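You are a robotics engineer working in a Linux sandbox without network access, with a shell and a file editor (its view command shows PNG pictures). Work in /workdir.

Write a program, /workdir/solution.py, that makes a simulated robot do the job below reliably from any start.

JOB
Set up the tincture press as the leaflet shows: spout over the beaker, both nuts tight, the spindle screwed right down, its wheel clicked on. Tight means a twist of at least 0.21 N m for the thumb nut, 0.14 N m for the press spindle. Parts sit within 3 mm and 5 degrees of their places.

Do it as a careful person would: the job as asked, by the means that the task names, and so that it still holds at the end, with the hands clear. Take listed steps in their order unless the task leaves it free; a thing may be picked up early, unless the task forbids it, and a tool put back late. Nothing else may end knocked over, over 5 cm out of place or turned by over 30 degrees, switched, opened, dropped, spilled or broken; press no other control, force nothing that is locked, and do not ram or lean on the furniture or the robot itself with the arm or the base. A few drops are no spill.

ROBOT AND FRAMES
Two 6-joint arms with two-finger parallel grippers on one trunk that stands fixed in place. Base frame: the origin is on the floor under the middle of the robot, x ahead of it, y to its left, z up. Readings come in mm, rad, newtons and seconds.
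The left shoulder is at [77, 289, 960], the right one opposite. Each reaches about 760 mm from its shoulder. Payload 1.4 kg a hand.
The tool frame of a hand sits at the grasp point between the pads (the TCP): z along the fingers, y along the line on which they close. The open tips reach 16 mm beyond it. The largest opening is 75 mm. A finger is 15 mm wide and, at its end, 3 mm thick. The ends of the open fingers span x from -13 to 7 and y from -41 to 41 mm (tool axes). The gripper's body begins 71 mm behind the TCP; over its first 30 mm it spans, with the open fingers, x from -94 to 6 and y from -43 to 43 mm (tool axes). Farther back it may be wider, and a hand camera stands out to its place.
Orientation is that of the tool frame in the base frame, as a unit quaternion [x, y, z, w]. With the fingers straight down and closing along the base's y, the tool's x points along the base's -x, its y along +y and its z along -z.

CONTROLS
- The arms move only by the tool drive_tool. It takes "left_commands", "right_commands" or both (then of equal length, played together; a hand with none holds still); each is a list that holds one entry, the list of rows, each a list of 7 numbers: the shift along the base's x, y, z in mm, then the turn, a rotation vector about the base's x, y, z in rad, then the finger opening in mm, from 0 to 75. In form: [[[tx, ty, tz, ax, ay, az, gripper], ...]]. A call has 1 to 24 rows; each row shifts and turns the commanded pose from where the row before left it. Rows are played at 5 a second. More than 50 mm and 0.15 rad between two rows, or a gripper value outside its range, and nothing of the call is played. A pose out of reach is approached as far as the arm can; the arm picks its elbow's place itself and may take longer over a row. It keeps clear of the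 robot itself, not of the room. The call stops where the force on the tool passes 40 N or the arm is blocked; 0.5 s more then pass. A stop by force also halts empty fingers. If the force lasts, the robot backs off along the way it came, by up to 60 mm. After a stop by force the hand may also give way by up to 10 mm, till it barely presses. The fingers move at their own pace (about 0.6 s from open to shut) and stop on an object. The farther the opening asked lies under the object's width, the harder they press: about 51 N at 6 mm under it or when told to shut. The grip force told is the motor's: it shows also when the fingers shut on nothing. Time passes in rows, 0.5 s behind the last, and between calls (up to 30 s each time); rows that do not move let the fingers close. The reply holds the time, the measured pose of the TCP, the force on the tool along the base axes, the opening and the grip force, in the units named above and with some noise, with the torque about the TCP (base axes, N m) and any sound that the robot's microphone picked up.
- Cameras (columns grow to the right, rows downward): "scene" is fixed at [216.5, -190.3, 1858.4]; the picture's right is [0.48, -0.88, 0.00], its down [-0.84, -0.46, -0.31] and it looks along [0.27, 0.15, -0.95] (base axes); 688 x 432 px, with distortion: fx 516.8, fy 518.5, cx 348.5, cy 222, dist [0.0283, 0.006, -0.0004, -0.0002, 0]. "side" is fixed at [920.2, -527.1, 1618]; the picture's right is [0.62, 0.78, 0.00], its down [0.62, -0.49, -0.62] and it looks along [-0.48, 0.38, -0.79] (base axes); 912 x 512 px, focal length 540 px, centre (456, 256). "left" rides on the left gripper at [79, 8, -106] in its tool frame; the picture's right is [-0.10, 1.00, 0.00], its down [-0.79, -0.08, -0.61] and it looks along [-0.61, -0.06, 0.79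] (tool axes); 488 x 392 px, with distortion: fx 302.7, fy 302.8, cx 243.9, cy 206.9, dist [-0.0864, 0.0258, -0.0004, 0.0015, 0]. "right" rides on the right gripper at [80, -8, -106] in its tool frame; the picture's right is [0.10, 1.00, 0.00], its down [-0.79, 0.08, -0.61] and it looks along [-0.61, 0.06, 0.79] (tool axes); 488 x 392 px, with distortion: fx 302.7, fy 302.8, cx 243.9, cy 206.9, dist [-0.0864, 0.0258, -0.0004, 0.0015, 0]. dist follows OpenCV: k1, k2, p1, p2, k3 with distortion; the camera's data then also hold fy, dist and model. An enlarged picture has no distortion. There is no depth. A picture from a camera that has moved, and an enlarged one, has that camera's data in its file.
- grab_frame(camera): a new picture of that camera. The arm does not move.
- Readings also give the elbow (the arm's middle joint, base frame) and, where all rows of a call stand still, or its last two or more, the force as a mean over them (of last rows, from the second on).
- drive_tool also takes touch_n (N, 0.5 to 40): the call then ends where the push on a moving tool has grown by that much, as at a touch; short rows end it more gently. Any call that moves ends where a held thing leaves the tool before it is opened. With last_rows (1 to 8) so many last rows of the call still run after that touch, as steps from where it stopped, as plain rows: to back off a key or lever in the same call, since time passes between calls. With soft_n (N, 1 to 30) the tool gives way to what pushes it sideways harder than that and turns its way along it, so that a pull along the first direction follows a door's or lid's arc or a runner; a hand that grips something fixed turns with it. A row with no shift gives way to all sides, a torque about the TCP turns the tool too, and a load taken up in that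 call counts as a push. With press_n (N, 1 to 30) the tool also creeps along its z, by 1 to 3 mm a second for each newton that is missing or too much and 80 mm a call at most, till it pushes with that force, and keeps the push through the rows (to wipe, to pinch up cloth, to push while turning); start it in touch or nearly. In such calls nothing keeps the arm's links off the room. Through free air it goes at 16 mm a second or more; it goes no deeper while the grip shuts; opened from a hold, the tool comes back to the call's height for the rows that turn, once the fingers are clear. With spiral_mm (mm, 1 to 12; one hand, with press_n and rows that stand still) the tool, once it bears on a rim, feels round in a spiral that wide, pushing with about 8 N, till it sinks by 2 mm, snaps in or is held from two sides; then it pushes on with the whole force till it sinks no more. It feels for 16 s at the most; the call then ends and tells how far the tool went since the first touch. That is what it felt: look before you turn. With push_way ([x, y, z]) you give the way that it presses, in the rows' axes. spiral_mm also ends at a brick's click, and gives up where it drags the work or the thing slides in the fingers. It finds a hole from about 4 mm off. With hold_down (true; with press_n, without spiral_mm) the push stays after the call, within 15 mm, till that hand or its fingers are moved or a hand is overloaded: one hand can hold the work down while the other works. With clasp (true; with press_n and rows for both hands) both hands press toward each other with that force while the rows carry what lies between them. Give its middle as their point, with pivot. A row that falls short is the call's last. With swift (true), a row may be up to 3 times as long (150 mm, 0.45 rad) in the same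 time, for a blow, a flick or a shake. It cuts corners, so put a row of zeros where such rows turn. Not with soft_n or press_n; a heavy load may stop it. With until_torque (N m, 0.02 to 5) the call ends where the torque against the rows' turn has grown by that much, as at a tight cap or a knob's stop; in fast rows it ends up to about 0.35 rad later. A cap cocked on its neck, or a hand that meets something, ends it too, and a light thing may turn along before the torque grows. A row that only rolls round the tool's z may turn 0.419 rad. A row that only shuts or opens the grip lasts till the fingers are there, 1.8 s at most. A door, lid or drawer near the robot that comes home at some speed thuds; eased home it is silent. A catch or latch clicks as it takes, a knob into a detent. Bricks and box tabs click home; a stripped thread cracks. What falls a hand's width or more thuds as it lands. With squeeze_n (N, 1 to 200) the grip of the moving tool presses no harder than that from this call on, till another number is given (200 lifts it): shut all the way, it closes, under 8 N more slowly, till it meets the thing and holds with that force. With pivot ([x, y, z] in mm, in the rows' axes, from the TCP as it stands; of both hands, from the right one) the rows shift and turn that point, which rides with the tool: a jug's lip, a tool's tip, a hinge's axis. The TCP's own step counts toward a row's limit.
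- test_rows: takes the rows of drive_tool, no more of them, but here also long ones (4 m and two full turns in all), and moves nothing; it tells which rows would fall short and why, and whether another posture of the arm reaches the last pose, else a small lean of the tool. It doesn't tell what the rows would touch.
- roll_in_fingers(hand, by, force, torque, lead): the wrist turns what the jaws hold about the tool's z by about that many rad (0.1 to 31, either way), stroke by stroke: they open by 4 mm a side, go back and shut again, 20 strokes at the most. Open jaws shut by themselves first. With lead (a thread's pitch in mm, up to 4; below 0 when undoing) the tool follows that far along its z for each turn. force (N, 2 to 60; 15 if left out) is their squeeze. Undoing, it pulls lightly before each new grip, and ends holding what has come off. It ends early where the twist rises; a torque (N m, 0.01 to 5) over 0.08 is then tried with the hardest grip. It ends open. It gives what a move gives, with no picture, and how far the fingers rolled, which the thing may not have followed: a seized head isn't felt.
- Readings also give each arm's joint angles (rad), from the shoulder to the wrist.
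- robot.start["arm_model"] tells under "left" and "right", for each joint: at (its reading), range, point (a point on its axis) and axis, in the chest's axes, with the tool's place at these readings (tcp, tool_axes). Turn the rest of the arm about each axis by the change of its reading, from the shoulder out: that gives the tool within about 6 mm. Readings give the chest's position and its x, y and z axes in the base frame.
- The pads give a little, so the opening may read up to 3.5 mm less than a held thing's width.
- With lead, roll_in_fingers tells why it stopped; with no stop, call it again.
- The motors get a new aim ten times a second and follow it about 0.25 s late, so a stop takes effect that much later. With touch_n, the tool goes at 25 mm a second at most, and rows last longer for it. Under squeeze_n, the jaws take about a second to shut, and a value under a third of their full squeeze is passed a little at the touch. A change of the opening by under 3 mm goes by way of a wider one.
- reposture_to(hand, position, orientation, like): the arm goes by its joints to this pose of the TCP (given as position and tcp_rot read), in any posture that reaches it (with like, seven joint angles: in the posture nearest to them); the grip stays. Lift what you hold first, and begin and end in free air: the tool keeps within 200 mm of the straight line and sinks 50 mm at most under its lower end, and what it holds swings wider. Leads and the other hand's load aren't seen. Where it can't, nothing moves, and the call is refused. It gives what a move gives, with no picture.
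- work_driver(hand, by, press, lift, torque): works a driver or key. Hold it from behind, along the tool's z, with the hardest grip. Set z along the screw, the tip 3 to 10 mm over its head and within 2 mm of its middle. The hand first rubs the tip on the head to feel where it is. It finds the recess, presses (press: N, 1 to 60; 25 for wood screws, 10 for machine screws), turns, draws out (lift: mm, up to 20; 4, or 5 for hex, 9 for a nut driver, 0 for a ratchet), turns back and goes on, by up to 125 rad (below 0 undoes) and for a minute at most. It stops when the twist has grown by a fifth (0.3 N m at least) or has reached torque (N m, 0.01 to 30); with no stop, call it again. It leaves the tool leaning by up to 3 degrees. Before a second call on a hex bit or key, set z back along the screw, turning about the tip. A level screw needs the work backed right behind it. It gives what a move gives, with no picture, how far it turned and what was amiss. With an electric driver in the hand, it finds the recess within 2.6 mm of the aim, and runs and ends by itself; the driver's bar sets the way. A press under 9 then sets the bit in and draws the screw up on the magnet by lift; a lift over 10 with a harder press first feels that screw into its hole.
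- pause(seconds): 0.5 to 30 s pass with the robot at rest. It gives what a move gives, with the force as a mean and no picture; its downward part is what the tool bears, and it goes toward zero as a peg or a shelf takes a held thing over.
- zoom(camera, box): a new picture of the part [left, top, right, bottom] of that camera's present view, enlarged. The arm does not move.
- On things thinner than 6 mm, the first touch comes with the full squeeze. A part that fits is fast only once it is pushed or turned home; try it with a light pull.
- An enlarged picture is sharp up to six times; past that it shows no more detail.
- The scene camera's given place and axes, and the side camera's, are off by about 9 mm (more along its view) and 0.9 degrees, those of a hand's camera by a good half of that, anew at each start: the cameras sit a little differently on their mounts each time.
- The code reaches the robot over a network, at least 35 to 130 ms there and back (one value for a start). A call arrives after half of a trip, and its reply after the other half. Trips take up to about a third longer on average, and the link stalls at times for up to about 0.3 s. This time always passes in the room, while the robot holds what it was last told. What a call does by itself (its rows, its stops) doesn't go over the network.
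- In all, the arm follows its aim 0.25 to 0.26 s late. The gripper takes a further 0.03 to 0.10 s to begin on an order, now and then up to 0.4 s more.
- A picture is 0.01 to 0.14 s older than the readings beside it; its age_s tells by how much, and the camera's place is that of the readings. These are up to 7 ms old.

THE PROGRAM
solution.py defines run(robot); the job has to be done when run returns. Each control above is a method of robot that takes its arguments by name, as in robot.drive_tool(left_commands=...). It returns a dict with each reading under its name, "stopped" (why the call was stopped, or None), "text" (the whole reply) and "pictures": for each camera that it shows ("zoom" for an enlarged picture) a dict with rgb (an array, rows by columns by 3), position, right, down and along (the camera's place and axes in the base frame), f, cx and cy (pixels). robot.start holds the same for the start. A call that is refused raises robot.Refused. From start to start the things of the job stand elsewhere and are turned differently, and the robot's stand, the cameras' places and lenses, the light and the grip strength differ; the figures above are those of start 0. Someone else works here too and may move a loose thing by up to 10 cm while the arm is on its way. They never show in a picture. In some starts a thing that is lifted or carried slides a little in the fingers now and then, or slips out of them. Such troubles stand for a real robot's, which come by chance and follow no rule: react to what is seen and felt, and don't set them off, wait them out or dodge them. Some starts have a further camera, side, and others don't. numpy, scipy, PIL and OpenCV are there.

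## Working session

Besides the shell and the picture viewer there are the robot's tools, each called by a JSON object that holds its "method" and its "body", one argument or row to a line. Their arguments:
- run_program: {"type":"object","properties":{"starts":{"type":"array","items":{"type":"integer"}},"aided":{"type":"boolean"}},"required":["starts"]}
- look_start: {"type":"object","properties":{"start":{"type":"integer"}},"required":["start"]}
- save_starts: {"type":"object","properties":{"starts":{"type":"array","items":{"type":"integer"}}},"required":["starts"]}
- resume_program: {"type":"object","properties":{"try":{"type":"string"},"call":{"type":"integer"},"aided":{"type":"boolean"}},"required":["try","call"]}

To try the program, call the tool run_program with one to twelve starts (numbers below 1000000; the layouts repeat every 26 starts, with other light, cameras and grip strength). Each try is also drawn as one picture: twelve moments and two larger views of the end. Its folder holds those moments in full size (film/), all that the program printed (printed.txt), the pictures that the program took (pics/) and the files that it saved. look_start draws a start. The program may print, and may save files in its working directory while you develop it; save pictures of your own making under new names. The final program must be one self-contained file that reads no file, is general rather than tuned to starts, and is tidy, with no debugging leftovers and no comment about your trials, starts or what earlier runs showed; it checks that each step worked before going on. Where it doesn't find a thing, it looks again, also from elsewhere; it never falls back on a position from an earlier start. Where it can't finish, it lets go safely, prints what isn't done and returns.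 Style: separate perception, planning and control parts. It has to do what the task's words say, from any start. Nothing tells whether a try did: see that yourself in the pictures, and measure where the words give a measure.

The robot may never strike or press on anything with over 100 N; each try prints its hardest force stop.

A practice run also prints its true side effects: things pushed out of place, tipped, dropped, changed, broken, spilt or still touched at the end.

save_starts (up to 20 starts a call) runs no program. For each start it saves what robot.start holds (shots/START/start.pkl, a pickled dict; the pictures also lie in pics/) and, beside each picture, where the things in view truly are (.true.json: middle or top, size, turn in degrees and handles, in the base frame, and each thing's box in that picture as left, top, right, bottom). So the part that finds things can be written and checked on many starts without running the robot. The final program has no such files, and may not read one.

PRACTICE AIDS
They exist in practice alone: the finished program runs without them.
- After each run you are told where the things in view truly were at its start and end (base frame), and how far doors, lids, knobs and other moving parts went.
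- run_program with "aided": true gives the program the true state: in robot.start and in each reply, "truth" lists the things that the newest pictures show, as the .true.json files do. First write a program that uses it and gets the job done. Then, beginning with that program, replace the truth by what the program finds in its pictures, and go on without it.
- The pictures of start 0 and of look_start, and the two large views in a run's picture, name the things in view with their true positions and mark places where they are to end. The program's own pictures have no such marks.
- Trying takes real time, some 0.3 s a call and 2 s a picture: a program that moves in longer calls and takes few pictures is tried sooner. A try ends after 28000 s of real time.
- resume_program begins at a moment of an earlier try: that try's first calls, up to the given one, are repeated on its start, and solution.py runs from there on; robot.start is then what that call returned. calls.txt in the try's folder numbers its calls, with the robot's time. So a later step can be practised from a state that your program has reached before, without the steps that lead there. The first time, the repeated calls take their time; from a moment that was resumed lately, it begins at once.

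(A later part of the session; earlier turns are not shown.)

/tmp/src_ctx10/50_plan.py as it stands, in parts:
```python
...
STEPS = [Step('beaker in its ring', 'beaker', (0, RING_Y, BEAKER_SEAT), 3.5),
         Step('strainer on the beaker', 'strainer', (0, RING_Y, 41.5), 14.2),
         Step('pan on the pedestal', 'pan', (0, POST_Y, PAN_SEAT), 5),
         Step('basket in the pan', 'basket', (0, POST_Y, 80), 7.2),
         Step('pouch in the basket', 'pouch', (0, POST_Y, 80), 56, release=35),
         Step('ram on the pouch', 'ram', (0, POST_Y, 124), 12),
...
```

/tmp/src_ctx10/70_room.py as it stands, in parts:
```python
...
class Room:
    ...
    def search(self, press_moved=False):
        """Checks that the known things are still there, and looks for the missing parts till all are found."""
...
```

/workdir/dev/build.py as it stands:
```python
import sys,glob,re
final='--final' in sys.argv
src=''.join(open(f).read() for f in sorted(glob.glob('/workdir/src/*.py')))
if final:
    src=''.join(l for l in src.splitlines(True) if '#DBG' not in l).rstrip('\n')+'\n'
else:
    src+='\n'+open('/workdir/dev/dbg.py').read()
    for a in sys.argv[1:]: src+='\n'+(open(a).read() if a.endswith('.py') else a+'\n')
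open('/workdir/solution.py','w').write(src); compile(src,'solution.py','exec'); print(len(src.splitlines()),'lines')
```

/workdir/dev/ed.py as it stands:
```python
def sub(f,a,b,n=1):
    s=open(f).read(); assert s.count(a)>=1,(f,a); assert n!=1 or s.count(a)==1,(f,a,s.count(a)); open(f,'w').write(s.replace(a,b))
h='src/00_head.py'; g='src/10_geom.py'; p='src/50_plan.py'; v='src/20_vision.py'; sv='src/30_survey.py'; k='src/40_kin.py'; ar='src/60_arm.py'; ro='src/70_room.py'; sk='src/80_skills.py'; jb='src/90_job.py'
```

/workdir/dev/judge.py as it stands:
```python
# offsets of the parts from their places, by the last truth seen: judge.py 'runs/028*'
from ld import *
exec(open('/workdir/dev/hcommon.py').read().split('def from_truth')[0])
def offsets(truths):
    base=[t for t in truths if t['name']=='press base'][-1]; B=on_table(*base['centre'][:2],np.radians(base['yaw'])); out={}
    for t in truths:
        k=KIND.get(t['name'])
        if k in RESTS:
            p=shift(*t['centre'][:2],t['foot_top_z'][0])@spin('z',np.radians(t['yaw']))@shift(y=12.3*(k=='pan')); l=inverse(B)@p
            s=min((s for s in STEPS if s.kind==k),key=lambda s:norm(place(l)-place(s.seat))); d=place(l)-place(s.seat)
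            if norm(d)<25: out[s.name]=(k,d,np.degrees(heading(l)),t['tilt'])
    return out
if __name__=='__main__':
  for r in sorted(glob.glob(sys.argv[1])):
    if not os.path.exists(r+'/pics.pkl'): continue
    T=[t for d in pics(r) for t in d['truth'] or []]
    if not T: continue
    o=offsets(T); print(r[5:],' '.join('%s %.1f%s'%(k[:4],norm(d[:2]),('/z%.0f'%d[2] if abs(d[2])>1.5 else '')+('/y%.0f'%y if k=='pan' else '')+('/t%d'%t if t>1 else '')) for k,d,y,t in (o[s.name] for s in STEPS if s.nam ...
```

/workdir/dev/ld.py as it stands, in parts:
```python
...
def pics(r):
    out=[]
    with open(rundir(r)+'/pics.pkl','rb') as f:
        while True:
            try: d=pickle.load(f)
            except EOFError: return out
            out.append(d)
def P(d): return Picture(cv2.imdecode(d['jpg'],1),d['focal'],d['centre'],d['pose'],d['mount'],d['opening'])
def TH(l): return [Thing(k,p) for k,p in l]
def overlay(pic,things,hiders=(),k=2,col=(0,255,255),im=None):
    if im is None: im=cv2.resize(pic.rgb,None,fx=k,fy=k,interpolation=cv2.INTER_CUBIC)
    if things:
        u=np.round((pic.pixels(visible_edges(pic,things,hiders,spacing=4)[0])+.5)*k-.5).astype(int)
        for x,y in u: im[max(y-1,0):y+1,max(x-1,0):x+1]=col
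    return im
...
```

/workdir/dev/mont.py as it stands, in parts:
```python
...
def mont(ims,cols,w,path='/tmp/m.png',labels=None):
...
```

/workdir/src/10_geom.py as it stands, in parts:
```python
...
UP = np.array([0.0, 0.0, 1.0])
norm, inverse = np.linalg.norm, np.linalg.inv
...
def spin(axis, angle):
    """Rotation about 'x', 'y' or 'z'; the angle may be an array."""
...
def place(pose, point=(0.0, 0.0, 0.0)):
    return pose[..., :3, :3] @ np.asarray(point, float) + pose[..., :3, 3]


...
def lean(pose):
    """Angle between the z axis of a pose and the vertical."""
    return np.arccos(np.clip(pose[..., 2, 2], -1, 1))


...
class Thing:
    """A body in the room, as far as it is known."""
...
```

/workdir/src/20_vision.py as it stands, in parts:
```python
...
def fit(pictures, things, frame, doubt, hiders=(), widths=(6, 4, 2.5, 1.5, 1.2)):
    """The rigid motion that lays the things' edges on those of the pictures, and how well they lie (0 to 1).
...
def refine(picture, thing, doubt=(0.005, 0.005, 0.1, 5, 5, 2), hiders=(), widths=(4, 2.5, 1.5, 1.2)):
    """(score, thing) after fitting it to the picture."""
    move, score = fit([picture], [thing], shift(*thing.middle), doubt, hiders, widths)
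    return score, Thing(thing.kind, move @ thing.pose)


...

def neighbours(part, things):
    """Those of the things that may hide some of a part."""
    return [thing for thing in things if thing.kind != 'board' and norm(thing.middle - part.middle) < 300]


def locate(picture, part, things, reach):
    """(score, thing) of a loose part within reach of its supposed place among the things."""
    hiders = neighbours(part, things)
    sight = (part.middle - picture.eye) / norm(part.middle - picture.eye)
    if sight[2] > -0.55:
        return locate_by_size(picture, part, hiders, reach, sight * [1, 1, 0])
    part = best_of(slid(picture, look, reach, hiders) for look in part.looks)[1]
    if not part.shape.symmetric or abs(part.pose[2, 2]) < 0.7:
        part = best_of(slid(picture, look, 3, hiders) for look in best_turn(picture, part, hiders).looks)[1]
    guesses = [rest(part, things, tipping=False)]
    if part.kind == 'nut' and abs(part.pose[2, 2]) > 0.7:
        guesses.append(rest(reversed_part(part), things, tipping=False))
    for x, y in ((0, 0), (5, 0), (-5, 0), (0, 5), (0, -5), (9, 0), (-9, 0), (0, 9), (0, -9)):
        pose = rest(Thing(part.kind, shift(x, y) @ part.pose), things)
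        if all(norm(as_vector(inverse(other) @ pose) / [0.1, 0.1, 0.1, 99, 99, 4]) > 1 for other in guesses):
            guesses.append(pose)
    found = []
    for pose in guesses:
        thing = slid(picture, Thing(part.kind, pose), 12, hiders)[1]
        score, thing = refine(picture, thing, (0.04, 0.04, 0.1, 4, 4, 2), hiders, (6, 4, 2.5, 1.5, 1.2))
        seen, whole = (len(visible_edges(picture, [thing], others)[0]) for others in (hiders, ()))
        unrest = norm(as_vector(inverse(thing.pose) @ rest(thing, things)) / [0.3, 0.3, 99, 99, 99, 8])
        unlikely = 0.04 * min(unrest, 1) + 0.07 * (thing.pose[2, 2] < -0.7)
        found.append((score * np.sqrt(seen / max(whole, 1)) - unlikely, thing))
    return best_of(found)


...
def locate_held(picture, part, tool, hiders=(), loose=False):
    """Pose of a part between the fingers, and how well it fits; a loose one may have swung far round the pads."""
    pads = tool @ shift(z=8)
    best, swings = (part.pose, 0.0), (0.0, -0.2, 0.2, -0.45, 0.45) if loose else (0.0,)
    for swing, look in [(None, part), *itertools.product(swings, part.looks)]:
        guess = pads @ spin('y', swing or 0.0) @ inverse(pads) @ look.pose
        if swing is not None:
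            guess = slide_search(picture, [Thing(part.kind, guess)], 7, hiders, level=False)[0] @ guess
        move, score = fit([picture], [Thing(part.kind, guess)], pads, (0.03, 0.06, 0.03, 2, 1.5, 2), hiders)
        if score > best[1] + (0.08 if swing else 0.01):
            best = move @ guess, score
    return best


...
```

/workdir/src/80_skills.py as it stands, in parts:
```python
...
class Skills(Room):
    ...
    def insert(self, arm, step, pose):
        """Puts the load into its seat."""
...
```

{"method": "run_program", "body": {
  "starts": [2,3],
  "aided": true
}}

```text
start 2: the program ran to its end; ended at 154 s after 67 calls; force stops 0; side effects: none; picture: runs/033_start2/film.png
truly, at the start (base frame, mm): press base middle [484.0, -89.0, 834.0], turned -85.0 degrees; porcelain beaker middle [405.0, 234.0, 769.0], turned -112.0 degrees; little strainer middle [294.0, 144.0, 755.0], turned -79.0 degrees; drip pan middle [561.0, 331.0, 759.0], turned 13.0 degrees; punched basket middle [469.0, 134.0, 776.0], turned 175.0 degrees; herb pouch middle [640.0, 201.0, 767.0], turned -143.0 degrees; wooden ram middle [308.0, -7.0, 757.0], turned -161.0 degrees; spacer sleeve middle [384.0, -216.0, 769.0], turned 140.0 degrees; spacer sleeve middle [604.0, -198.0, 769.0], turned -104.0 degrees; cross bar middle [519.0, -474.0, 758.0], turned 107.0 degrees; thumb nut middle [478.0, -329.0, 756.0], turned 72.0 degrees; thumb nut middle [424.0, -421.0, 756.0], turned 95.0 degrees; press spindle middle [622.0, -543.0, 773.0], turned 0.0 degrees; hand wheel middle [360.0, -512.0, 760.0], turned 176.0 degrees; screw parts board middle [465.0, -395.0, 756.0], turned -90.0 degrees; basket parts board middle [466.0, 233.0, 752.0],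 turned -89.0 degrees
truly, at the end (base frame, mm): press base middle [484.0, -89.0, 834.0], turned -85.0 degrees; porcelain beaker middle [405.0, 234.0, 769.0], turned -112.0 degrees; little strainer middle [294.0, 144.0, 755.0], turned -79.0 degrees; drip pan middle [561.0, 331.0, 759.0], turned 13.0 degrees; punched basket middle [469.0, 134.0, 776.0], turned 175.0 degrees; herb pouch middle [640.0, 201.0, 767.0], turned -143.0 degrees; wooden ram middle [308.0, -7.0, 757.0], turned -161.0 degrees; spacer sleeve middle [384.0, -216.0, 769.0], turned 140.0 degrees; spacer sleeve middle [604.0, -198.0, 769.0], turned -104.0 degrees; cross bar middle [519.0, -474.0, 758.0], turned 107.0 degrees; thumb nut middle [478.0, -329.0, 756.0], turned 72.0 degrees; thumb nut middle [424.0, -421.0, 756.0], turned 95.0 degrees; press spindle middle [622.0, -543.0, 773.0], turned 0.0 degrees; hand wheel middle [360.0, -512.0, 760.0], turned 176.0 degrees
Not done: beaker in its ring, strainer on the beaker, pan on the pedestal, basket in the pan, pouch in the basket, ram on the pouch, first sleeve on its post, second sleeve on its post, bar on the posts, first nut tight, second nut tight, spindle screwed down, wheel clicked on
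ent call last):
  File "solution.py", line 2987, in run
    try: _run(robot)
         ~~~~^^^^^^^
  File "solution.py", line 2894, in run
    job.work()
    ~~~~~~~~^^
  File "solution.py", line 3002, in drop_test
    _,side,pick=picks[0]
                ~~~~~^^^
IndexError: list index out of range

67 154 345

start 3: the program ran to its end; ended at 646 s after 536 calls; force stops 0; side effects: none; picture: runs/033_start3/film.png
truly, at the start (base frame, mm): press base middle [451.0, 4.0, 834.0], turned 86.0 degrees; porcelain beaker middle [315.0, 31.0, 761.0], turned 47.0 degrees; little strainer middle [253.0, 430.0, 755.0], turned 92.0 degrees; drip pan middle [532.0, 532.0, 758.0], turned -89.0 degrees; punched basket middle [496.0, 304.0, 776.0], turned 39.0 degrees; herb pouch middle [382.0, 505.0, 770.0], turned -178.0 degrees; wooden ram middle [604.0, 370.0, 762.0], turned -157.0 degrees; spacer sleeve middle [425.0, 186.0, 769.0], turned 28.0 degrees; spacer sleeve middle [729.0, -264.0, 769.0], turned 72.0 degrees; cross bar middle [396.0, -287.0, 758.0], turned -93.0 degrees; thumb nut middle [347.0, -126.0, 756.0], turned -75.0 degrees; thumb nut middle [243.0, -217.0, 756.0], turned 135.0 degrees; press spindle middle [526.0, -364.0, 781.0], turned 29.0 degrees; hand wheel middle [307.0, -351.0, 760.0], turned 86.0 degrees; screw parts board middle [396.0, -250.0, 756.0], turned -92.0 degrees; basket parts board middle [426.0, 401.0, 752.0], turned -90.0 degrees
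truly, at the end (base frame, mm): press base middle [451.0, 4.0, 834.0], turned 86.0 degrees; porcelain beaker middle [315.0, 31.0, 761.0], turned 47.0 degrees; little strainer middle [253.0, 430.0, 755.0], turned 93.0 degrees; drip pan middle [532.0, 533.0, 758.0], turned -90.0 degrees; punched basket middle [496.0, 304.0, 776.0], turned 39.0 degrees; herb pouch middle [341.0, 535.0, 768.0], turned -178.0 degrees; wooden ram middle [604.0, 370.0, 762.0], turned -157.0 degrees; spacer sleeve middle [425.0, 186.0, 769.0], turned 28.0 degrees; spacer sleeve middle [729.0, -264.0, 769.0], turned 72.0 degrees; cross bar middle [396.0, -287.0, 758.0], turned -93.0 degrees; thumb nut middle [347.0, -126.0, 756.0], turned -75.0 degrees; thumb nut middle [243.0, -217.0, 756.0], turned 135.0 degrees; press spindle middle [526.0, -364.0, 781.0], turned 29.0 degrees; hand wheel middle [307.0, -351.0, 760.0], turned 86.0 degrees
Not done: beaker in its ring, strainer on the beaker, pan on the pedestal, basket in the pan, pouch in the basket, ram on the pouch, first sleeve on its post, second sleeve on its post, bar on the posts, first nut tight, second nut tight, spindle screwed down, wheel clicked on
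536 646 1113
```

```bash
cd /workdir; grep "DROP\|SETB" runs/033_start3/log.txt | cut -d']' -f2- | sort | cut -c1-170
```

```text
 DROP low left w 46.50 score 0.51 moved [  0.4   0.9 -24.5] relax [-0.   0.   0.4] open [ 0.1 -0.2 -0.2] lean 1.04 1.03 TRUE [351, 504, 770] [748, 792] y-178 t0
 DROP low left w 46.70 score 0.50 moved [  0.3   0.2 -22. ] relax [ 0.2 -0.1 -1. ] open [ 0.2  0.  -0.2] lean 1.19 0.79 TRUE [367, 497, 770] [748, 792] y-178 t0
 DROP low left w 46.70 score 0.50 moved [  0.7   0.6 -26.3] relax [ 1.1 -0.1 -0.6] open [-0.2  0.   0. ] lean 1.59 1.05 TRUE [343, 513, 770] [748, 792] y-178 t0
 DROP low left w 47.10 score 0.47 moved [ -0.2   0.7 -25. ] relax [ 0.4 -0.   0.1] open [-0.1 -0.   0. ] lean 1.77 0.83 TRUE [373, 494, 770] [748, 792] y-179 t0
 DROP low left w 47.10 score 0.58 moved [  1.4   0.  -24.6] relax [ 0.5  0.2 -1.5] open [-0.  -0.   0.1] lean 24.80 22.35 TRUE [342, 535, 768] [738, 798] y-178 t23
 DROP narrow left w 46.40 score 0.48 moved [ -0.3   0.5 -34. ] relax [-0.2 -0.1 -0.2] open [ 0.   0.  -0.1] lean 1.06 0.43 TRUE [369, 499, 770] [748, 792] y-179 t0
 DROP narrow left w 46.50 score 0.52 moved [ -0.2   0.6 -33.5] relax [ 0.   0.  -0.3] open [-0.1  0.   0.2] lean 1.23 1.00 TRUE [360, 503, 770] [748, 792] y-179 t0
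 DROP narrow left w 46.70 score 0.47 moved [ -0.4   0.7 -33. ] relax [-0.2  0.  -0.4] open [ 0.1 -0.   0.1] lean 1.09 0.29 TRUE [373, 491, 770] [748, 792] y-179 t0
 DROP narrow left w 46.70 score 0.53 moved [ -5.3   9.6 -33.8] relax [ 1.1 -0.  -1. ] open [-0.1  0.   0.2] lean 1.52 24.39 TRUE [342, 534, 768] [737, 800] y-179 t29
 DROP narrow left w 46.90 score 0.49 moved [ -2.    0.8 -32. ] relax [-1.1  0.1 -0.3] open [-0.3  0.   0.1] lean 1.25 0.49 TRUE [345, 509, 770] [748, 792] y-178 t0
 DROP norelax left w 46.60 score 0.49 moved [ -0.8   0.3 -32.5] relax [0. 0. 0.] open [-0.5 -0.1  1.1] lean 0.85 0.38 TRUE [369, 499, 770] [748, 792] y-179 t0
 DROP norelax left w 46.70 score 0.49 moved [  6.3   3.7 -34.8] relax [0. 0. 0.] open [ 0.3 -0.1 -0.6] lean 0.71 0.90 TRUE [352, 503, 770] [748, 792] y-179 t0
 DROP norelax left w 46.90 score 0.47 moved [ -0.3   0.6 -31.8] relax [0. 0. 0.] open [-0.4 -0.5  1.5] lean 1.13 0.48 TRUE [344, 511, 770] [748, 792] y-178 t0
 DROP norelax left w 47.10 score 0.45 moved [ -0.3   0.5 -32.7] relax [0. 0. 0.] open [-0.2  0.  -0.1] lean 1.52 0.62 TRUE [373, 493, 770] [748, 792] y-179 t0
 DROP norelax left w 47.20 score 0.62 moved [  0.1  -0.5 -31.8] relax [0. 0. 0.] open [ 0.3 -0.2  0.5] lean 21.19 24.55 TRUE [341, 534, 768] [738, 798] y-179 t26
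 DROP now left w 46.30 score 0.47 moved [ -1.1   0.6 -37. ] relax [-0.5  0.  -0.7] open [ 0.2  0.  -0.4] lean 1.51 0.77 TRUE [372, 497, 770] [748, 792] y-178 t0
 DROP now left w 46.40 score 0.49 moved [  0.3   0.8 -31.5] relax [ 0.5  0.  -0.3] open [-0.1  0.1  0. ] lean 1.27 0.68 TRUE [348, 506, 770] [748, 792] y-178 t0
 DROP now left w 46.60 score 0.50 moved [ -0.3   0.6 -33. ] relax [-0.3 -0.  -0.4] open [ 0.3  0.  -0.3] lean 1.29 0.81 TRUE [367, 501, 770] [748, 792] y-179 t0
 DROP now left w 46.60 score 0.52 moved [ -0.7   0.8 -32.5] relax [-0.4  0.2  0.2] open [-0.  -0.  -0.1] lean 1.45 0.94 TRUE [341, 519, 770] [748, 792] y-178 t0
 DROP soft left w 46.80 score 0.48 moved [  0.2   0.9 -32.7] relax [ 0.2  0.2 -0. ] open [-0.  0.  0.] lean 1.16 0.63 TRUE [344, 507, 770] [748, 792] y-178 t0
 DROP soft left w 46.80 score 0.49 moved [ -0.6   0.6 -34.6] relax [-0.2  0.  -0.6] open [-0.2 -0.   0.3] lean 0.90 0.47 TRUE [371, 499, 770] [748, 792] y-178 t0
 DROP soft left w 47.00 score 0.49 moved [  2.8   2.9 -33.1] relax [-0.7  0.2 -0.4] open [-0.2 -0.3  0.2] lean 0.84 1.01 TRUE [362, 501, 770] [748, 792] y-179 t0
 DROP soft left w 47.10 score 0.52 moved [ -1.8   0.7 -34.4] relax [-0.6  0.  -0.9] open [-0.4  0.   0.3] lean 1.39 0.71 TRUE [343, 521, 770] [748, 792] y-178 t0
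 DROP soft left w 47.50 score 0.49 moved [ -0.    0.7 -34.6] relax [-0.1 -0.  -0. ] open [ 0.1 -0.  -0.2] lean 1.15 0.37 TRUE [374, 490, 770] [748, 792] y-179 t0
 DROP soft3 left w 46.80 score 0.48 moved [ -0.6   0.7 -36.1] relax [-0.  -0.  -0.3] open [-0.2  0.   0.1] lean 1.44 0.74 TRUE [344, 516, 770] [748, 792] y-178 t0
 DROP soft3 left w 46.90 score 0.48 moved [ -1.6   0.6 -33.3] relax [-0.9 -0.  -0.3] open [ 0.1  0.  -0.1] lean 1.00 0.69 TRUE [351, 505, 770] [748, 792] y-178 t0
 DROP soft3 left w 47.10 score 0.48 moved [ -1.    0.7 -38.1] relax [-0.4 -0.  -0.2] open [ 0.2  0.  -0. ] lean 1.09 0.80 TRUE [368, 501, 770] [748, 792] y-178 t0
 DROP soft3 left w 47.30 score 0.60 moved [ -0.3   0.1 -30.5] relax [-0.3 -0.  -0.5] open [-0. -0. -0.] lean 23.13 22.43 TRUE [341, 535, 768] [738, 798] y-178 t23
 DROP soft3 left w 47.50 score 0.44 moved [  0.2   0.4 -32.8] relax [ 0.  -0.  -0.4] open [ 0. -0.  0.] lean 1.58 1.43 TRUE [372, 495, 770] [748, 792] y-179 t0
```

```bash
cd /workdir; cat > /tmp/a.py <<'E'
import sys; sys.path.insert(0,'/workdir/dev')
from judge import *
import re
ims=[]
for r in sorted(glob.glob('/workdir/runs/028*')+glob.glob('/workdir/runs/032*')):
    if not os.path.exists(r+'/pics.pkl'): continue
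    L=pics(r); idx=[i for i,d in enumerate(L) if d['tag']=='placed' and d['things'][0][0]=='pouch']
    if not idx or '31' in r[-2:]: continue
    i=idx[-1]; T=[t for d in L[:i+1] for t in d['truth'] or []]
    o=offsets(T); j=[k for k in range(i) if L[k]['tag']=='load'][-1]
    o0=offsets([t for d in L[:j+1] for t in d['truth'] or []]); 
    t0=[t for d in L[:j+1] for t in d['truth'] or [] if t['name']=='herb pouch'][-1]; t1=[t for t in T if t['name']=='herb pouch'][-1]
    base=[t for t in T if t['name']=='press base'][-1]; B=spin('z',np.radians(base['yaw']))
    tool=L[i]['pose']@inverse(L[i]['mount']); y=tool[:3,1]*[1,1,0]; y/=norm(y); x=np.cross(y,-UP); H=np.array([x,y])
    p=o['pouch in the basket'][1]; b=o['basket in the pan'][1]
    press=TH(L[i]['hiders']); m=place(inverse(press[0].pose)@L[i]['things'][0][1])-place(STEPS[4].seat)
    side='L' if L[i]['mount'][1,3]>0 else 'R'
    print(r[14:],side,'press frame true',p[:2],'meas',m,'rel',(p-b)[:2],'fall (hand)',H@(np.array(t1['centre'])-t0['centre']),t0['foot_top_z'],t0['tilt'],'hand y in press',(B[:3,:3].T@y)[:2])
    if '032' in r: ims+=[overlay(P(L[j]),TH(L[j]['things']),TH(L[j]['hiders']))[60:660,200:800],overlay(P(L[i]),TH(L[i]['things']),press)[60:660,200:800]]
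mont(ims,6,300)
E
python3 /tmp/a.py
```

```text
028_start1 L press frame true [ 0.56 -2.15] meas [ 0.37 -0.94  0.51] rel [ 0.87 -1.11] fall (hand) [0. 0.] [853.0, 897.0] 1 hand y in press [-0.71  0.71]
028_start10 L press frame true [2.39 0.86] meas [-0.31  0.36 -3.25] rel [1.12 1.66] fall (hand) [0. 0.] [851.0, 896.0] 1 hand y in press [-0.28 -0.96]
028_start11 L press frame true [ 1.04 -2.11] meas [ 0.73 -2.73  0.4 ] rel [ 1.98 -1.03] fall (hand) [ 4.09 -0.51] [849.0, 894.0] 1 hand y in press [-0.97 -0.26]
028_start12 L press frame true [-0.24  0.  ] meas [-0.1   0.56  1.63] rel [0. 0.] fall (hand) [2.   0.08] [852.0, 898.0] 1 hand y in press [-0.49  0.87]
028_start13 L press frame true [ 1.27 -1.49] meas [ 1.71 -0.76  1.44] rel [ 2.16 -0.6 ] fall (hand) [0. 0.] [850.0, 896.0] 2 hand y in press [-0.96  0.29]
028_start5 R press frame true [-0.8   0.75] meas [ 0.28  1.8  -0.97] rel [1.91 1.17] fall (hand) [0. 0.] [853.0, 898.0] 1 hand y in press [ 0.28 -0.96]
028_start8 L press frame true [ 0.11 -0.06] meas [ 0.3  -0.91  0.79] rel [0. 0.] fall (hand) [0.91 0.42] [853.0, 897.0] 0 hand y in press [-0.97  0.26]
032_start27 L press frame true [2.91 0.58] meas [ 0.34 -0.4   2.13] rel [2.11 0.75] fall (hand) [0. 0.] [853.0, 897.0] 0 hand y in press [-0.7   0.72]
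032_start36 L press frame true [-1.48  2.27] meas [-1.02  1.35  2.83] rel [-1.93  2.51] fall (hand) [ 0.21 -0.98] [853.0, 897.0] 1 hand y in press [-0.37 -0.93]
032_start37 L press frame true [-2.83  1.1 ] meas [-1.82  1.58  1.99] rel [-1.53  1.29] fall (hand) [-0.17 -2.23] [854.0, 900.0] 2 hand y in press [ 0.95 -0.3 ]
032_start39 L press frame true [ 1.19 -1.91] meas [0.87 0.08 1.65] rel [ 0.54 -0.84] fall (hand) [ 0.28 -1.39] [851.0, 896.0] 1 hand y in press [0.01 1.  ]
032_start40 L press frame true [0.15 1.71] meas [0.35 1.86 1.74] rel [0.07 2.  ] fall (hand) [ 0.61 -2.94] [853.0, 899.0] 2 hand y in press [ 0.17 -0.99]
032_start41 L press frame true [-0.21  2.23] meas [0.86 1.69 1.22] rel [1.54 1.62] fall (hand) [ 2.2  -2.28] [854.0, 899.0] 2 hand y in press [ 0.15 -0.99]
```

View /tmp/m.png

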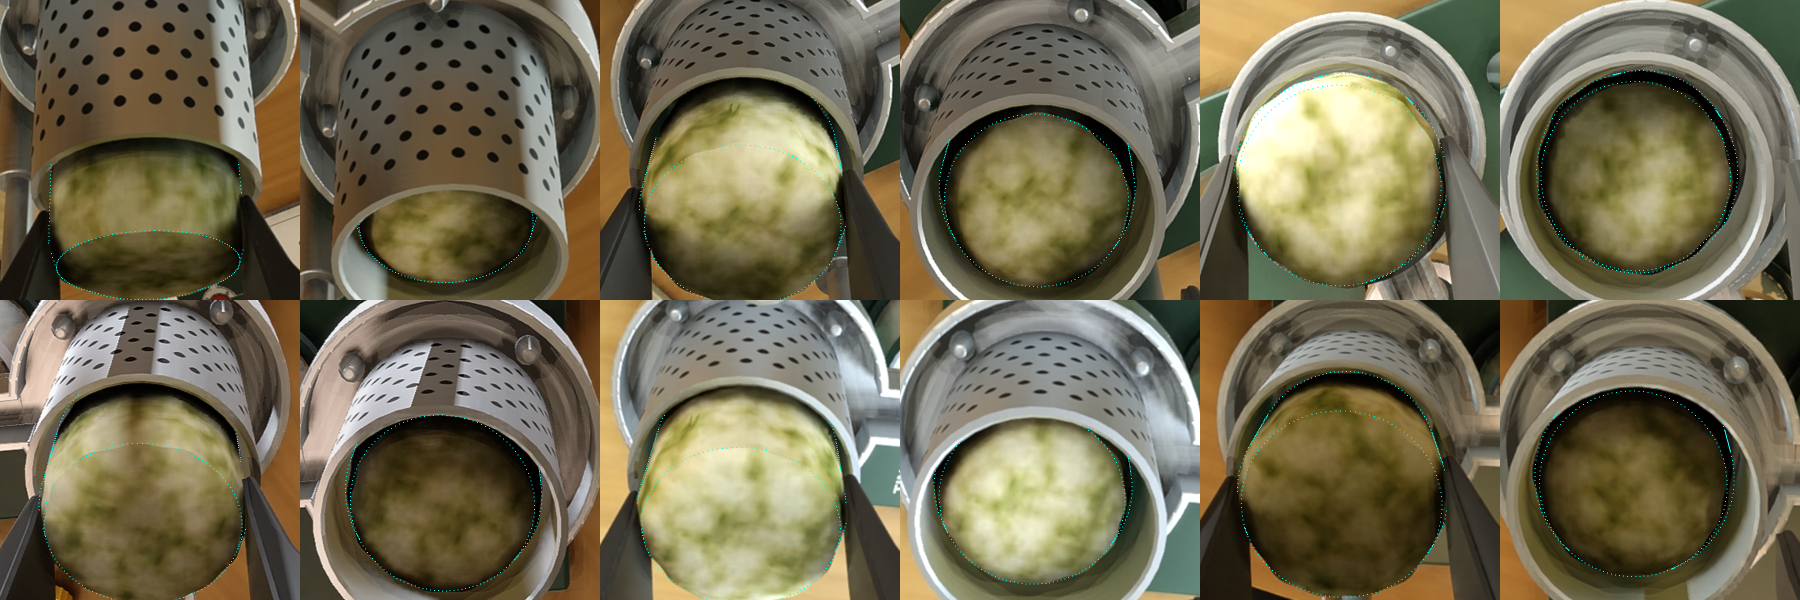

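```bash
cd /workdir; cat > /tmp/a.py <<'E'
import sys; sys.path.insert(0,'/workdir/dev')
from judge import *
import re
L=pics('033_start3'); out=[]
for l in open('/workdir/runs/033_start3/log.txt'):
    if 'DROP' in l:
        n=int(l[1:].split()[0]); d=[x for x in L if x['tag']=='load' and x['n']<n][-1]
        t0=[t for t in d['truth'] if t['name']=='herb pouch'][0]; c=eval(re.search(r'TRUE (\[.*?\])',l).group(1))
        tool=d['pose']@inverse(d['mount']); y=tool[:3,1]*[1,1,0]; y/=norm(y); H=np.array([np.cross(y,-UP),y])
        m=Thing(*d['things'][0]).middle
        out.append(np.r_[H@(np.array(c)-t0['centre']),t0['tilt'],m-t0['centre']])
out=np.array(out); print(np.median(out,0), out[abs(out[:,:2]).max(1)<3].mean(0), out[abs(out[:,:2]).max(1)<3].std(0)); print(t0)
E
python3 /tmp/a.py; grep -A12 "take pouch" runs/032_start40/log.txt | head -0; sed -n '/DONE basket/,/DONE pouch/p' runs/032_start40/log.txt | cut -c1-150; sed -n '/DONE basket/,/DONE pouch/p' runs/032_start41/log.txt | cut -c1-150 | tail -22
```

```text
[0.   0.   1.   2.62 4.22 4.72] [0.01 0.14 3.85 2.67 4.32 4.75] [0.51 0.43 8.02 0.54 0.47 0.63]
{'name': 'herb pouch', 'centre': [341.0, 535.0, 798.0], 'size': [48.0, 48.0, 44.0], 'yaw': -178.0, 'tilt': 24, 'foot_top_z': [768.0, 828.0]}
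[200 t318 r1076] DONE basket in the pan TRUE [359, 16, 848] [820, 876] y-144 t0 want [356.4  16.9 848.1]
[200 t318 r1076] CHECKPOINT basket 200 cpu 171
[200 t318 r1077] take pouch left cost 0.89 tilt -0.00 open 65 back [ 0.  0. 45.]
[202 t323 r1085] inspect pouch 0.42 shift [-2.2  3.8  3.2] at [379.1 491.3 773.4] lean 0.76 TRUE [383, 485, 770] [748, 792] y7 t0 #71
[204 t325 r1089] between 0.57 [13.1  1.8  0.1 -0.3  0.8 -0.4]
[204 t325 r1089]    settle [15.2 -0.3  1.5 -1.1  0.   0.1] 0.93
[205 t327 r1092] width 46.80 47
[207 t328 r1096] load 0.53 [ 4.7  8.2 -0.1 -0.4 -0.2 -0.3] w 46.80 #72
[207 t328 r1096] bring 3.92 0.00
[210 t335 r1108] load 0.50 [-7.8  1.1  0.   0.4 -0.1 -0.7] w 46.80 #73
[211 t335 r1111] press 0.56 drift [-10.9   2.2  -5.8  -0.3  -1.5  -0.9] ['#74', '#75']
[212 t337 r1114]    settle [-0.2 -2.3  3.1 -0.5  1.3  2.7] 1.78
[213 t338 r1115]    settle [-1.1 -2.2 37.9  0.2 -0.5  2.7] 1.22
[214 t339 r1117]    settle [-1.5 -2.7 37.9  0.4 -0.6  2.4] 1.23
[215 t340 r1119]    settle [ 0.4 -0.3 34.   0.1 -0.2  1.1] 0.55
[215 t340 r1119] hover [ -4.8  -8.8 -34.2   0.5  -0.8  58.9]
[216 t341 r1121] entered [  3.    9.1 -34.7  -1.    0.1  50.8]
[217 t343 r1125] lowered [-0.5  1.8 -6.   0.6 -1.1 33.1] [ 0.1  0.  -0.1]
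[218 t343 r1128] load 0.45 [ -6.2 -17.8   0.2  -0.   -0.1   0.2] w 46.80 #76
[219 t343 r1131] press 0.51 drift [-3.  -1.2  0.2  0.2 -0.7  0.1] ['#77', '#78']
[219 t343 r1131] inserted [  5.7  -7.2 -11.8   0.7  -1.1  31.9]
[219 t343 r1131]    settle [-3.9  8.4 11.8 -0.4  1.2  4.3] 2.88
[220 t345 r1133]    settle [ 3.5  7.6 71.8  0.9  0.   3.4] 2.27
[221 t346 r1134]    settle [ 5.8 10.3 89.7  0.9 -0.5  2.2] 1.73
[222 t347 r1136]    settle [ 5.9 10.4 86.8  0.9 -0.4  2. ] 1.60
[223 t348 r1138]    settle [ 8.4 13.9 86.9  0.5 -0.   0.3] 0.68
[224 t348 r1140] load 0.49 [-8.3  4.4 -0.1  0.1 -0.  -0. ] w 46.80 #79
[225 t348 r1142] press 0.51 drift [-3.1 -1.1 -2.6 -0.3 -1.   0.5] ['#80', '#81']
[225 t348 r1142] centred [  0.3  -7.6 -84.3  -0.3   0.3  35.5]
[230 t351 r1152] press 0.52 drift [-3.6 -1.5 -1.4 -0.1 -1.3  0.4] ['#82', '#83']
[230 t351 r1152] placed 0.56 [ -1.2 -13.1   0.3   0.1  -1.9   1.7] TRUE [359, 13, 842] [820, 864] y-11 t0 #84
[230 t351 r1152] DONE pouch in the basket TRUE [359, 13, 842] [820, 864] y-11 t0 want [356.4  16.9 842. ]
[195 t335 r1111] press 0.47 drift [ 9.7  5.7  5.2 -0.  -0.3 -0.2] ['#71', '#72']
[195 t335 r1111] inserted [-10.7  17.8   5.2  -2.4  -1.2  33.4]
[195 t335 r1111]    settle [-20.7  -1.4  -5.5   0.4  -2.7   2.8] 3.22
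[196 t337 r1114]    settle [-20.  -12.3  36.1   1.2  -0.2   1.9] 1.73
[197 t338 r1115]    settle [-23.7 -13.1  44.5   1.2  -0.7   1.7] 1.79
[198 t339 r1117]    settle [-26.7 -14.7  60.9   0.9  -0.5   0.9] 1.32
[199 t340 r1119]    settle [-32.3 -18.2  82.    0.2  -0.4   1.7] 1.36
[200 t341 r1121]    settle [-30.  -16.5  77.9   0.3  -0.6   0.7] 1.09
[201 t341 r1123] load 0.55 [ -6.7 -11.3  -1.3  -0.2  -0.    0.4] w 46.80 #73
[202 t341 r1126] press 0.46 drift [ 6.9  2.9  3.4 -0.8  0.   1.4] ['#74', '#75']
[202 t341 r1126] centred [-25.8   8.1 -76.4   0.8  -0.9  33.5]
[202 t341 r1126]    settle [-19.6 -19.1  76.3   1.4   0.3   2.7] 2.24
[203 t343 r1129]    settle [-19.  -12.9  73.    0.4  -0.    1.2] 0.97
[204 t344 r1131]    settle [-17.7 -12.1  69.2   0.6  -0.2   1. ] 0.95
[205 t345 r1133]    settle [-26.2 -18.   83.    1.5  -1.5   3.3] 2.94
[206 t346 r1135]    settle [-27.8 -18.3 114.4   0.7  -0.    1.2] 1.22
[207 t346 r1137] load 0.55 [-6.1 -2.5 -1.2  0.1 -0.  -0.1] w 46.80 #76
[208 t346 r1140] press 0.46 drift [ 3.9  4.3 -0.1 -0.8  0.2  1.6] ['#77', '#78']
[208 t346 r1140] centred [ -21.9    8.7 -111.2    0.3   -0.5   34.9]
[213 t350 r1149] press 0.49 drift [ 9.   3.8  1.5 -0.6 -0.6  0.2] ['#79', '#80']
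[213 t350 r1149] placed 0.48 [-13.3  -4.2  11.4  -1.8  -0.6   1.2] TRUE [379, -21, 842] [820, 864] y-116 t0 #81
[213 t350 r1149] DONE pouch in the basket TRUE [379, -21, 842] [820, 864] y-116 t0 want [374.7 -20.2 842. ]
```

```bash
cd /workdir; for r in runs/028_start* runs/032_start*; do [ -f $r/pics.pkl ] && sed -n '/DONE basket/,/DONE pouch/p' $r/log.txt | grep " load " | tr -d '[]' | awk -v r=$r '{x+=$6;y+=$7;n++} END{print r,n,x,y}'; done
python3 - <<'E'
exec(open('/workdir/dev/ed.py').read())
sub(v,'''def neighbours(part, things):''','''def tilt_freedom(part):
    """How far a fit may tilt a part, as a factor: the lumpy outline of the pouch tells little about that."""
    return 0.15 if part.kind == 'pouch' and lean(part.pose) < 0.08 else 1.0


def neighbours(part, things):''')
sub(v,'''        score, thing = refine(picture, thing, (0.04, 0.04, 0.1, 4, 4, 2), hiders, (6, 4, 2.5, 1.5, 1.2))
        seen, whole''','''        tilt = 0.04 * tilt_freedom(thing)
        score, thing = refine(picture, thing, (tilt, tilt, 0.1, 4, 4, 2), hiders, (6, 4, 2.5, 1.5, 1.2))
        seen, whole''')
sub(v,'''        move, score = fit([picture], [Thing(part.kind, guess)], pads, (0.03, 0.06, 0.03, 2, 1.5, 2), hiders)
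''','''        doubt = *np.multiply((0.03, 0.06, 0.03), 1 if swing else tilt_freedom(part)), 2, 1.5, 2
        move, score = fit([picture], [Thing(part.kind, guess)], pads, doubt, hiders)
''')
E
python3 dev/lint.py;  python3 dev/build.py dev/hcommon.py dev/h8.py
```

```text
runs/028_start0   
runs/028_start1 3 -1.2 2.6
runs/028_start10 3 -14.4 19.6
runs/028_start11 3 -6 12.8
runs/028_start12 3 -10 -7.4
runs/028_start13 3 2.5 -13.1
runs/028_start5 5 -3.8 21.8
runs/028_start8 3 -0.2 -4.9
runs/032_start27 4 -7.8 -4.9
runs/032_start31 2 12.7 -23.3
runs/032_start36 4 -5.4 28.4
runs/032_start37 4 -1.4 -9.9
runs/032_start39 3 -7.5 19
runs/032_start40 4 -17.6 -4.1
runs/032_start41 5 3.4 -6.7
unused MM
2996 lines
```

{"method": "run_program", "body": {
  "starts": [16,17,18,19,20],
  "aided": false
}}

```text
start 16: the program ran to its end; ended at 1436 s after 731 calls; force stops 0; side effects: none; picture: runs/034_start16/film.png
truly, at the start (base frame, mm): press base middle [461.0, -23.0, 834.0], turned -53.0 degrees; porcelain beaker middle [232.0, 296.0, 761.0], turned 159.0 degrees; little strainer middle [328.0, 424.0, 759.0], turned -138.0 degrees; drip pan middle [548.0, 418.0, 759.0], turned -120.0 degrees; punched basket middle [559.0, 181.0, 773.0], turned 27.0 degrees; herb pouch middle [261.0, 63.0, 762.0], turned 117.0 degrees; wooden ram middle [598.0, 305.0, 761.0], turned -76.0 degrees; spacer sleeve middle [272.0, -67.0, 769.0], turned 175.0 degrees; spacer sleeve middle [283.0, -151.0, 769.0], turned -154.0 degrees; cross bar middle [458.0, -353.0, 758.0], turned 100.0 degrees; thumb nut middle [372.0, -215.0, 756.0], turned -24.0 degrees; thumb nut middle [272.0, -260.0, 756.0], turned -58.0 degrees; press spindle middle [555.0, -392.0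, 781.0], turned 27.0 degrees; hand wheel middle [375.0, -352.0, 760.0], turned -92.0 degrees; basket parts board middle [415.0, 315.0, 752.0], turned -90.0 degrees; screw parts board middle [407.0, -303.0, 756.0], turned -88.0 degrees
truly, at the end (base frame, mm): press base middle [356.0, 36.0, 834.0], turned -85.0 degrees; porcelain beaker middle [318.0, 32.0, 775.0], turned 0.0 degrees; little strainer middle [318.0, 32.0, 793.0], turned 106.0 degrees; drip pan middle [376.0, 38.0, 822.0], turned -84.0 degrees; punched basket middle [387.0, 38.0, 848.0], turned -28.0 degrees; herb pouch middle [386.0, 38.0, 842.0], turned 62.0 degrees; wooden ram middle [388.0, 38.0, 881.0], turned -116.0 degrees; spacer sleeve middle [394.0, -27.0, 873.0], turned 149.0 degrees; spacer sleeve middle [381.0, 104.0, 873.0], turned -103.0 degrees; cross bar middle [388.0, 39.0, 912.0], turned -85.0 degrees; thumb nut middle [393.0, -27.0, 926.0], turned 76.0 degrees; thumb nut middle [381.0, 104.0, 926.0], turned 63.0 degrees; press spindle middle [388.0, 39.0, 932.0], turned 170.0 degrees; hand wheel middle [388.0, 39.0, 967.0], turned -32.0 degrees
The press is set up.
731 1436 3291

start 17: the program ran to its end; ended at 1520 s after 841 calls; force stops 0; side effects: none; picture: runs/034_start17/film.png
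truly, at the start (base frame, mm): press base middle [353.0, 46.0, 834.0], turned -94.0 degrees; porcelain beaker middle [256.0, 449.0, 769.0], turned -76.0 degrees; little strainer middle [410.0, 226.0, 751.0], turned -115.0 degrees; drip pan middle [516.0, 505.0, 759.0], turned 168.0 degrees; punched basket middle [585.0, 360.0, 774.0], turned 99.0 degrees; herb pouch middle [491.0, 149.0, 762.0], turned -79.0 degrees; wooden ram middle [308.0, 194.0, 757.0], turned -66.0 degrees; spacer sleeve middle [520.0, -252.0, 777.0], turned 170.0 degrees; spacer sleeve middle [608.0, -352.0, 769.0], turned -75.0 degrees; cross bar middle [446.0, -210.0, 758.0], turned 77.0 degrees; thumb nut middle [265.0, -126.0, 756.0], turned 6.0 degrees; thumb nut middle [278.0, -184.0, 756.0], turned 132.0 degrees; press spindle middle [386.0, -248.0, 781.0], turned 89.0 degrees; hand wheel middle [262.0, -314.0, 760.0], turned 95.0 degrees; basket parts board middle [412.0, 377.0, 752.0], turned -88.0 degrees; screw parts board middle [415.0, -245.0, 756.0], turned -90.0 degrees
truly, at the end (base frame, mm): press base middle [353.0, 46.0, 834.0], turned -94.0 degrees; porcelain beaker middle [314.0, 49.0, 775.0], turned 101.0 degrees; little strainer middle [314.0, 47.0, 793.0], turned 130.0 degrees; drip pan middle [372.0, 44.0, 822.0], turned -93.0 degrees; punched basket middle [383.0, 43.0, 848.0], turned 4.0 degrees; herb pouch middle [383.0, 44.0, 842.0], turned -127.0 degrees; wooden ram middle [383.0, 43.0, 881.0], turned 173.0 degrees; spacer sleeve middle [380.0, -22.0, 873.0], turned -122.0 degrees; spacer sleeve middle [389.0, 110.0, 873.0], turned -41.0 degrees; cross bar middle [384.0, 43.0, 912.0], turned 86.0 degrees; thumb nut middle [380.0, -22.0, 926.0], turned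 173.0 degrees; thumb nut middle [388.0, 110.0, 926.0], turned -121.0 degrees; press spindle middle [384.0, 43.0, 932.0], turned -164.0 degrees; hand wheel middle [384.0, 43.0, 967.0], turned -121.0 degrees
The press is set up.
841 1520 3707

start 18: the program ran to its end; ended at 1316 s after 688 calls; force stops 0; side effects: none; picture: runs/034_start18/film.png
truly, at the start (base frame, mm): press base middle [443.0, 97.0, 834.0], turned -7.0 degrees; porcelain beaker middle [210.0, 139.0, 761.0], turned -58.0 degrees; little strainer middle [209.0, 240.0, 751.0], turned 178.0 degrees; drip pan middle [345.0, 455.0, 759.0], turned -116.0 degrees; punched basket middle [321.0, -34.0, 768.0], turned -166.0 degrees; herb pouch middle [182.0, 339.0, 762.0], turned -143.0 degrees; wooden ram middle [228.0, 451.0, 765.0], turned -4.0 degrees; spacer sleeve middle [616.0, -276.0, 769.0], turned -155.0 degrees; spacer sleeve middle [293.0, -234.0, 777.0], turned -155.0 degrees; cross bar middle [436.0, -219.0, 758.0], turned 85.0 degrees; thumb nut middle [247.0, -44.0, 748.0], turned 169.0 degrees; thumb nut middle [196.0, -222.0, 752.0], turned -136.0 degrees; press spindle middle [490.0, -252.0, 781.0], turned 27.0 degrees; hand wheel middle [262.0, -321.0, 760.0], turned -25.0 degrees; basket parts board middle [383.0, 374.0, 752.0], turned -90.0 degrees; screw parts board middle [365.0, -245.0, 756.0], turned -90.0 degrees
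truly, at the end (base frame, mm): press base middle [391.0, 98.0, 834.0], turned -12.0 degrees; porcelain beaker middle [382.0, 60.0, 775.0], turned -165.0 degrees; little strainer middle [383.0, 61.0, 793.0], turned 61.0 degrees; drip pan middle [394.0, 117.0, 822.0], turned -10.0 degrees; punched basket middle [397.0, 129.0, 848.0], turned -134.0 degrees; herb pouch middle [182.0, 339.0, 762.0], turned -143.0 degrees; wooden ram middle [313.0, 459.0, 765.0], turned -20.0 degrees; spacer sleeve middle [616.0, -276.0, 769.0], turned -155.0 degrees; spacer sleeve middle [293.0, -234.0, 777.0], turned -155.0 degrees; cross bar middle [436.0, -219.0, 758.0], turned 85.0 degrees; thumb nut middle [247.0, -44.0, 748.0], turned 169.0 degrees; thumb nut middle [196.0, -222.0, 752.0], turned -136.0 degrees; press spindle middle [490.0, -252.0, 781.0], turned 27.0 degrees; hand wheel middle [262.0, -321.0, 760.0], turned -25.0 degrees
Giving up: the pouch is out of reach.
Not done: pouch in the basket, ram on the pouch, first sleeve on its post, second sleeve on its post, bar on the posts, first nut tight, second nut tight, spindle screwed down, wheel clicked on
688 1269 2935

start 19: the program ran to its end; ended at 1873 s after 988 calls; force stops 0; side effects: none; picture: runs/034_start19/film.png
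truly, at the start (base frame, mm): press base middle [511.0, 49.0, 834.0], turned -78.0 degrees; porcelain beaker middle [363.0, 224.0, 765.0], turned 81.0 degrees; little strainer middle [376.0, -15.0, 751.0], turned 83.0 degrees; drip pan middle [620.0, 389.0, 759.0], turned 127.0 degrees; punched basket middle [521.0, 212.0, 772.0], turned 28.0 degrees; herb pouch middle [328.0, 423.0, 770.0], turned 44.0 degrees; wooden ram middle [475.0, 536.0, 757.0], turned -111.0 degrees; spacer sleeve middle [682.0, -217.0, 769.0], turned -32.0 degrees; spacer sleeve middle [280.0, -29.0, 769.0], turned 73.0 degrees; cross bar middle [391.0, -86.0, 750.0], turned 3.0 degrees; thumb nut middle [344.0, -171.0, 756.0], turned -178.0 degrees; thumb nut middle [461.0, -200.0, 756.0], turned -30.0 degrees; press spindle middle [511.0, -272.0, 781.0], turned 93.0 degrees; hand wheel middle [289.0, -238.0, 756.0], turned -4.0 degrees; basket parts board middle [465.0, 365.0, 752.0], turned -90.0 degrees; screw parts board middle [464.0, -251.0, 756.0], turned -88.0 degrees
truly, at the end (base frame, mm): press base middle [379.0, 92.0, 834.0], turned -114.0 degrees; porcelain beaker middle [344.0, 107.0, 775.0], turned 132.0 degrees; little strainer middle [344.0, 107.0, 793.0], turned 150.0 degrees; drip pan middle [396.0, 84.0, 822.0], turned -113.0 degrees; punched basket middle [406.0, 79.0, 848.0], turned -12.0 degrees; herb pouch middle [406.0, 80.0, 842.0], turned -118.0 degrees; wooden ram middle [406.0, 79.0, 881.0], turned 30.0 degrees; spacer sleeve middle [435.0, 139.0, 873.0], turned 51.0 degrees; spacer sleeve middle [381.0, 19.0, 873.0], turned 94.0 degrees; cross bar middle [408.0, 80.0, 912.0], turned 66.0 degrees; thumb nut middle [381.0, 19.0, 926.0], turned -99.0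 degrees; thumb nut middle [435.0, 139.0, 926.0], turned 79.0 degrees; press spindle middle [408.0, 80.0, 932.0], turned -133.0 degrees; hand wheel middle [408.0, 80.0, 967.0], turned 169.0 degrees
The press is set up.
988 1873 3969

start 20: the program ran to its end; ended at 1422 s after 782 calls; force stops 0; side effects: none; picture: runs/034_start20/film.png
truly, at the start (base frame, mm): press base middle [360.0, -129.0, 834.0], turned 99.0 degrees; porcelain beaker middle [489.0, 120.0, 769.0], turned 168.0 degrees; little strainer middle [313.0, 179.0, 759.0], turned -124.0 degrees; drip pan middle [626.0, 321.0, 759.0], turned 17.0 degrees; punched basket middle [535.0, -75.0, 768.0], turned 20.0 degrees; herb pouch middle [456.0, 397.0, 762.0], turned -83.0 degrees; wooden ram middle [357.0, 25.0, 757.0], turned 74.0 degrees; spacer sleeve middle [362.0, -550.0, 749.0], turned 177.0 degrees; spacer sleeve middle [459.0, -481.0, 777.0], turned -66.0 degrees; cross bar middle [529.0, -290.0, 758.0], turned -81.0 degrees; thumb nut middle [280.0, -300.0, 748.0], turned -79.0 degrees; thumb nut middle [455.0, -369.0, 756.0], turned 132.0 degrees; press spindle middle [471.0, -433.0, 781.0], turned -76.0 degrees; hand wheel middle [318.0, -437.0, 760.0], turned -19.0 degrees; screw parts board middle [477.0, -399.0, 756.0], turned -92.0 degrees; basket parts board middle [465.0, 215.0, 752.0], turned -90.0 degrees
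truly, at the end (base frame, mm): press base middle [360.0, -128.0, 834.0], turned 99.0 degrees; porcelain beaker middle [399.0, -123.0, 775.0], turned -169.0 degrees; little strainer middle [399.0, -123.0, 793.0], turned -159.0 degrees; drip pan middle [341.0, -132.0, 822.0], turned 99.0 degrees; punched basket middle [329.0, -134.0, 848.0], turned 73.0 degrees; herb pouch middle [327.0, -136.0, 842.0], turned 169.0 degrees; wooden ram middle [329.0, -134.0, 881.0], turned 68.0 degrees; spacer sleeve middle [339.0, -199.0, 873.0], turned -149.0 degrees; spacer sleeve middle [319.0, -68.0, 873.0], turned -28.0 degrees; cross bar middle [329.0, -134.0, 912.0], turned 98.0 degrees; thumb nut middle [319.0, -68.0, 926.0], turned 22.0 degrees; thumb nut middle [339.0, -198.0, 926.0], turned -164.0 degrees; press spindle middle [329.0, -134.0, 932.0], turned 60.0 degrees; hand wheel middle [329.0, -134.0, 967.0], turned -108.0 degrees
The press is set up.
782 1422 3302
```

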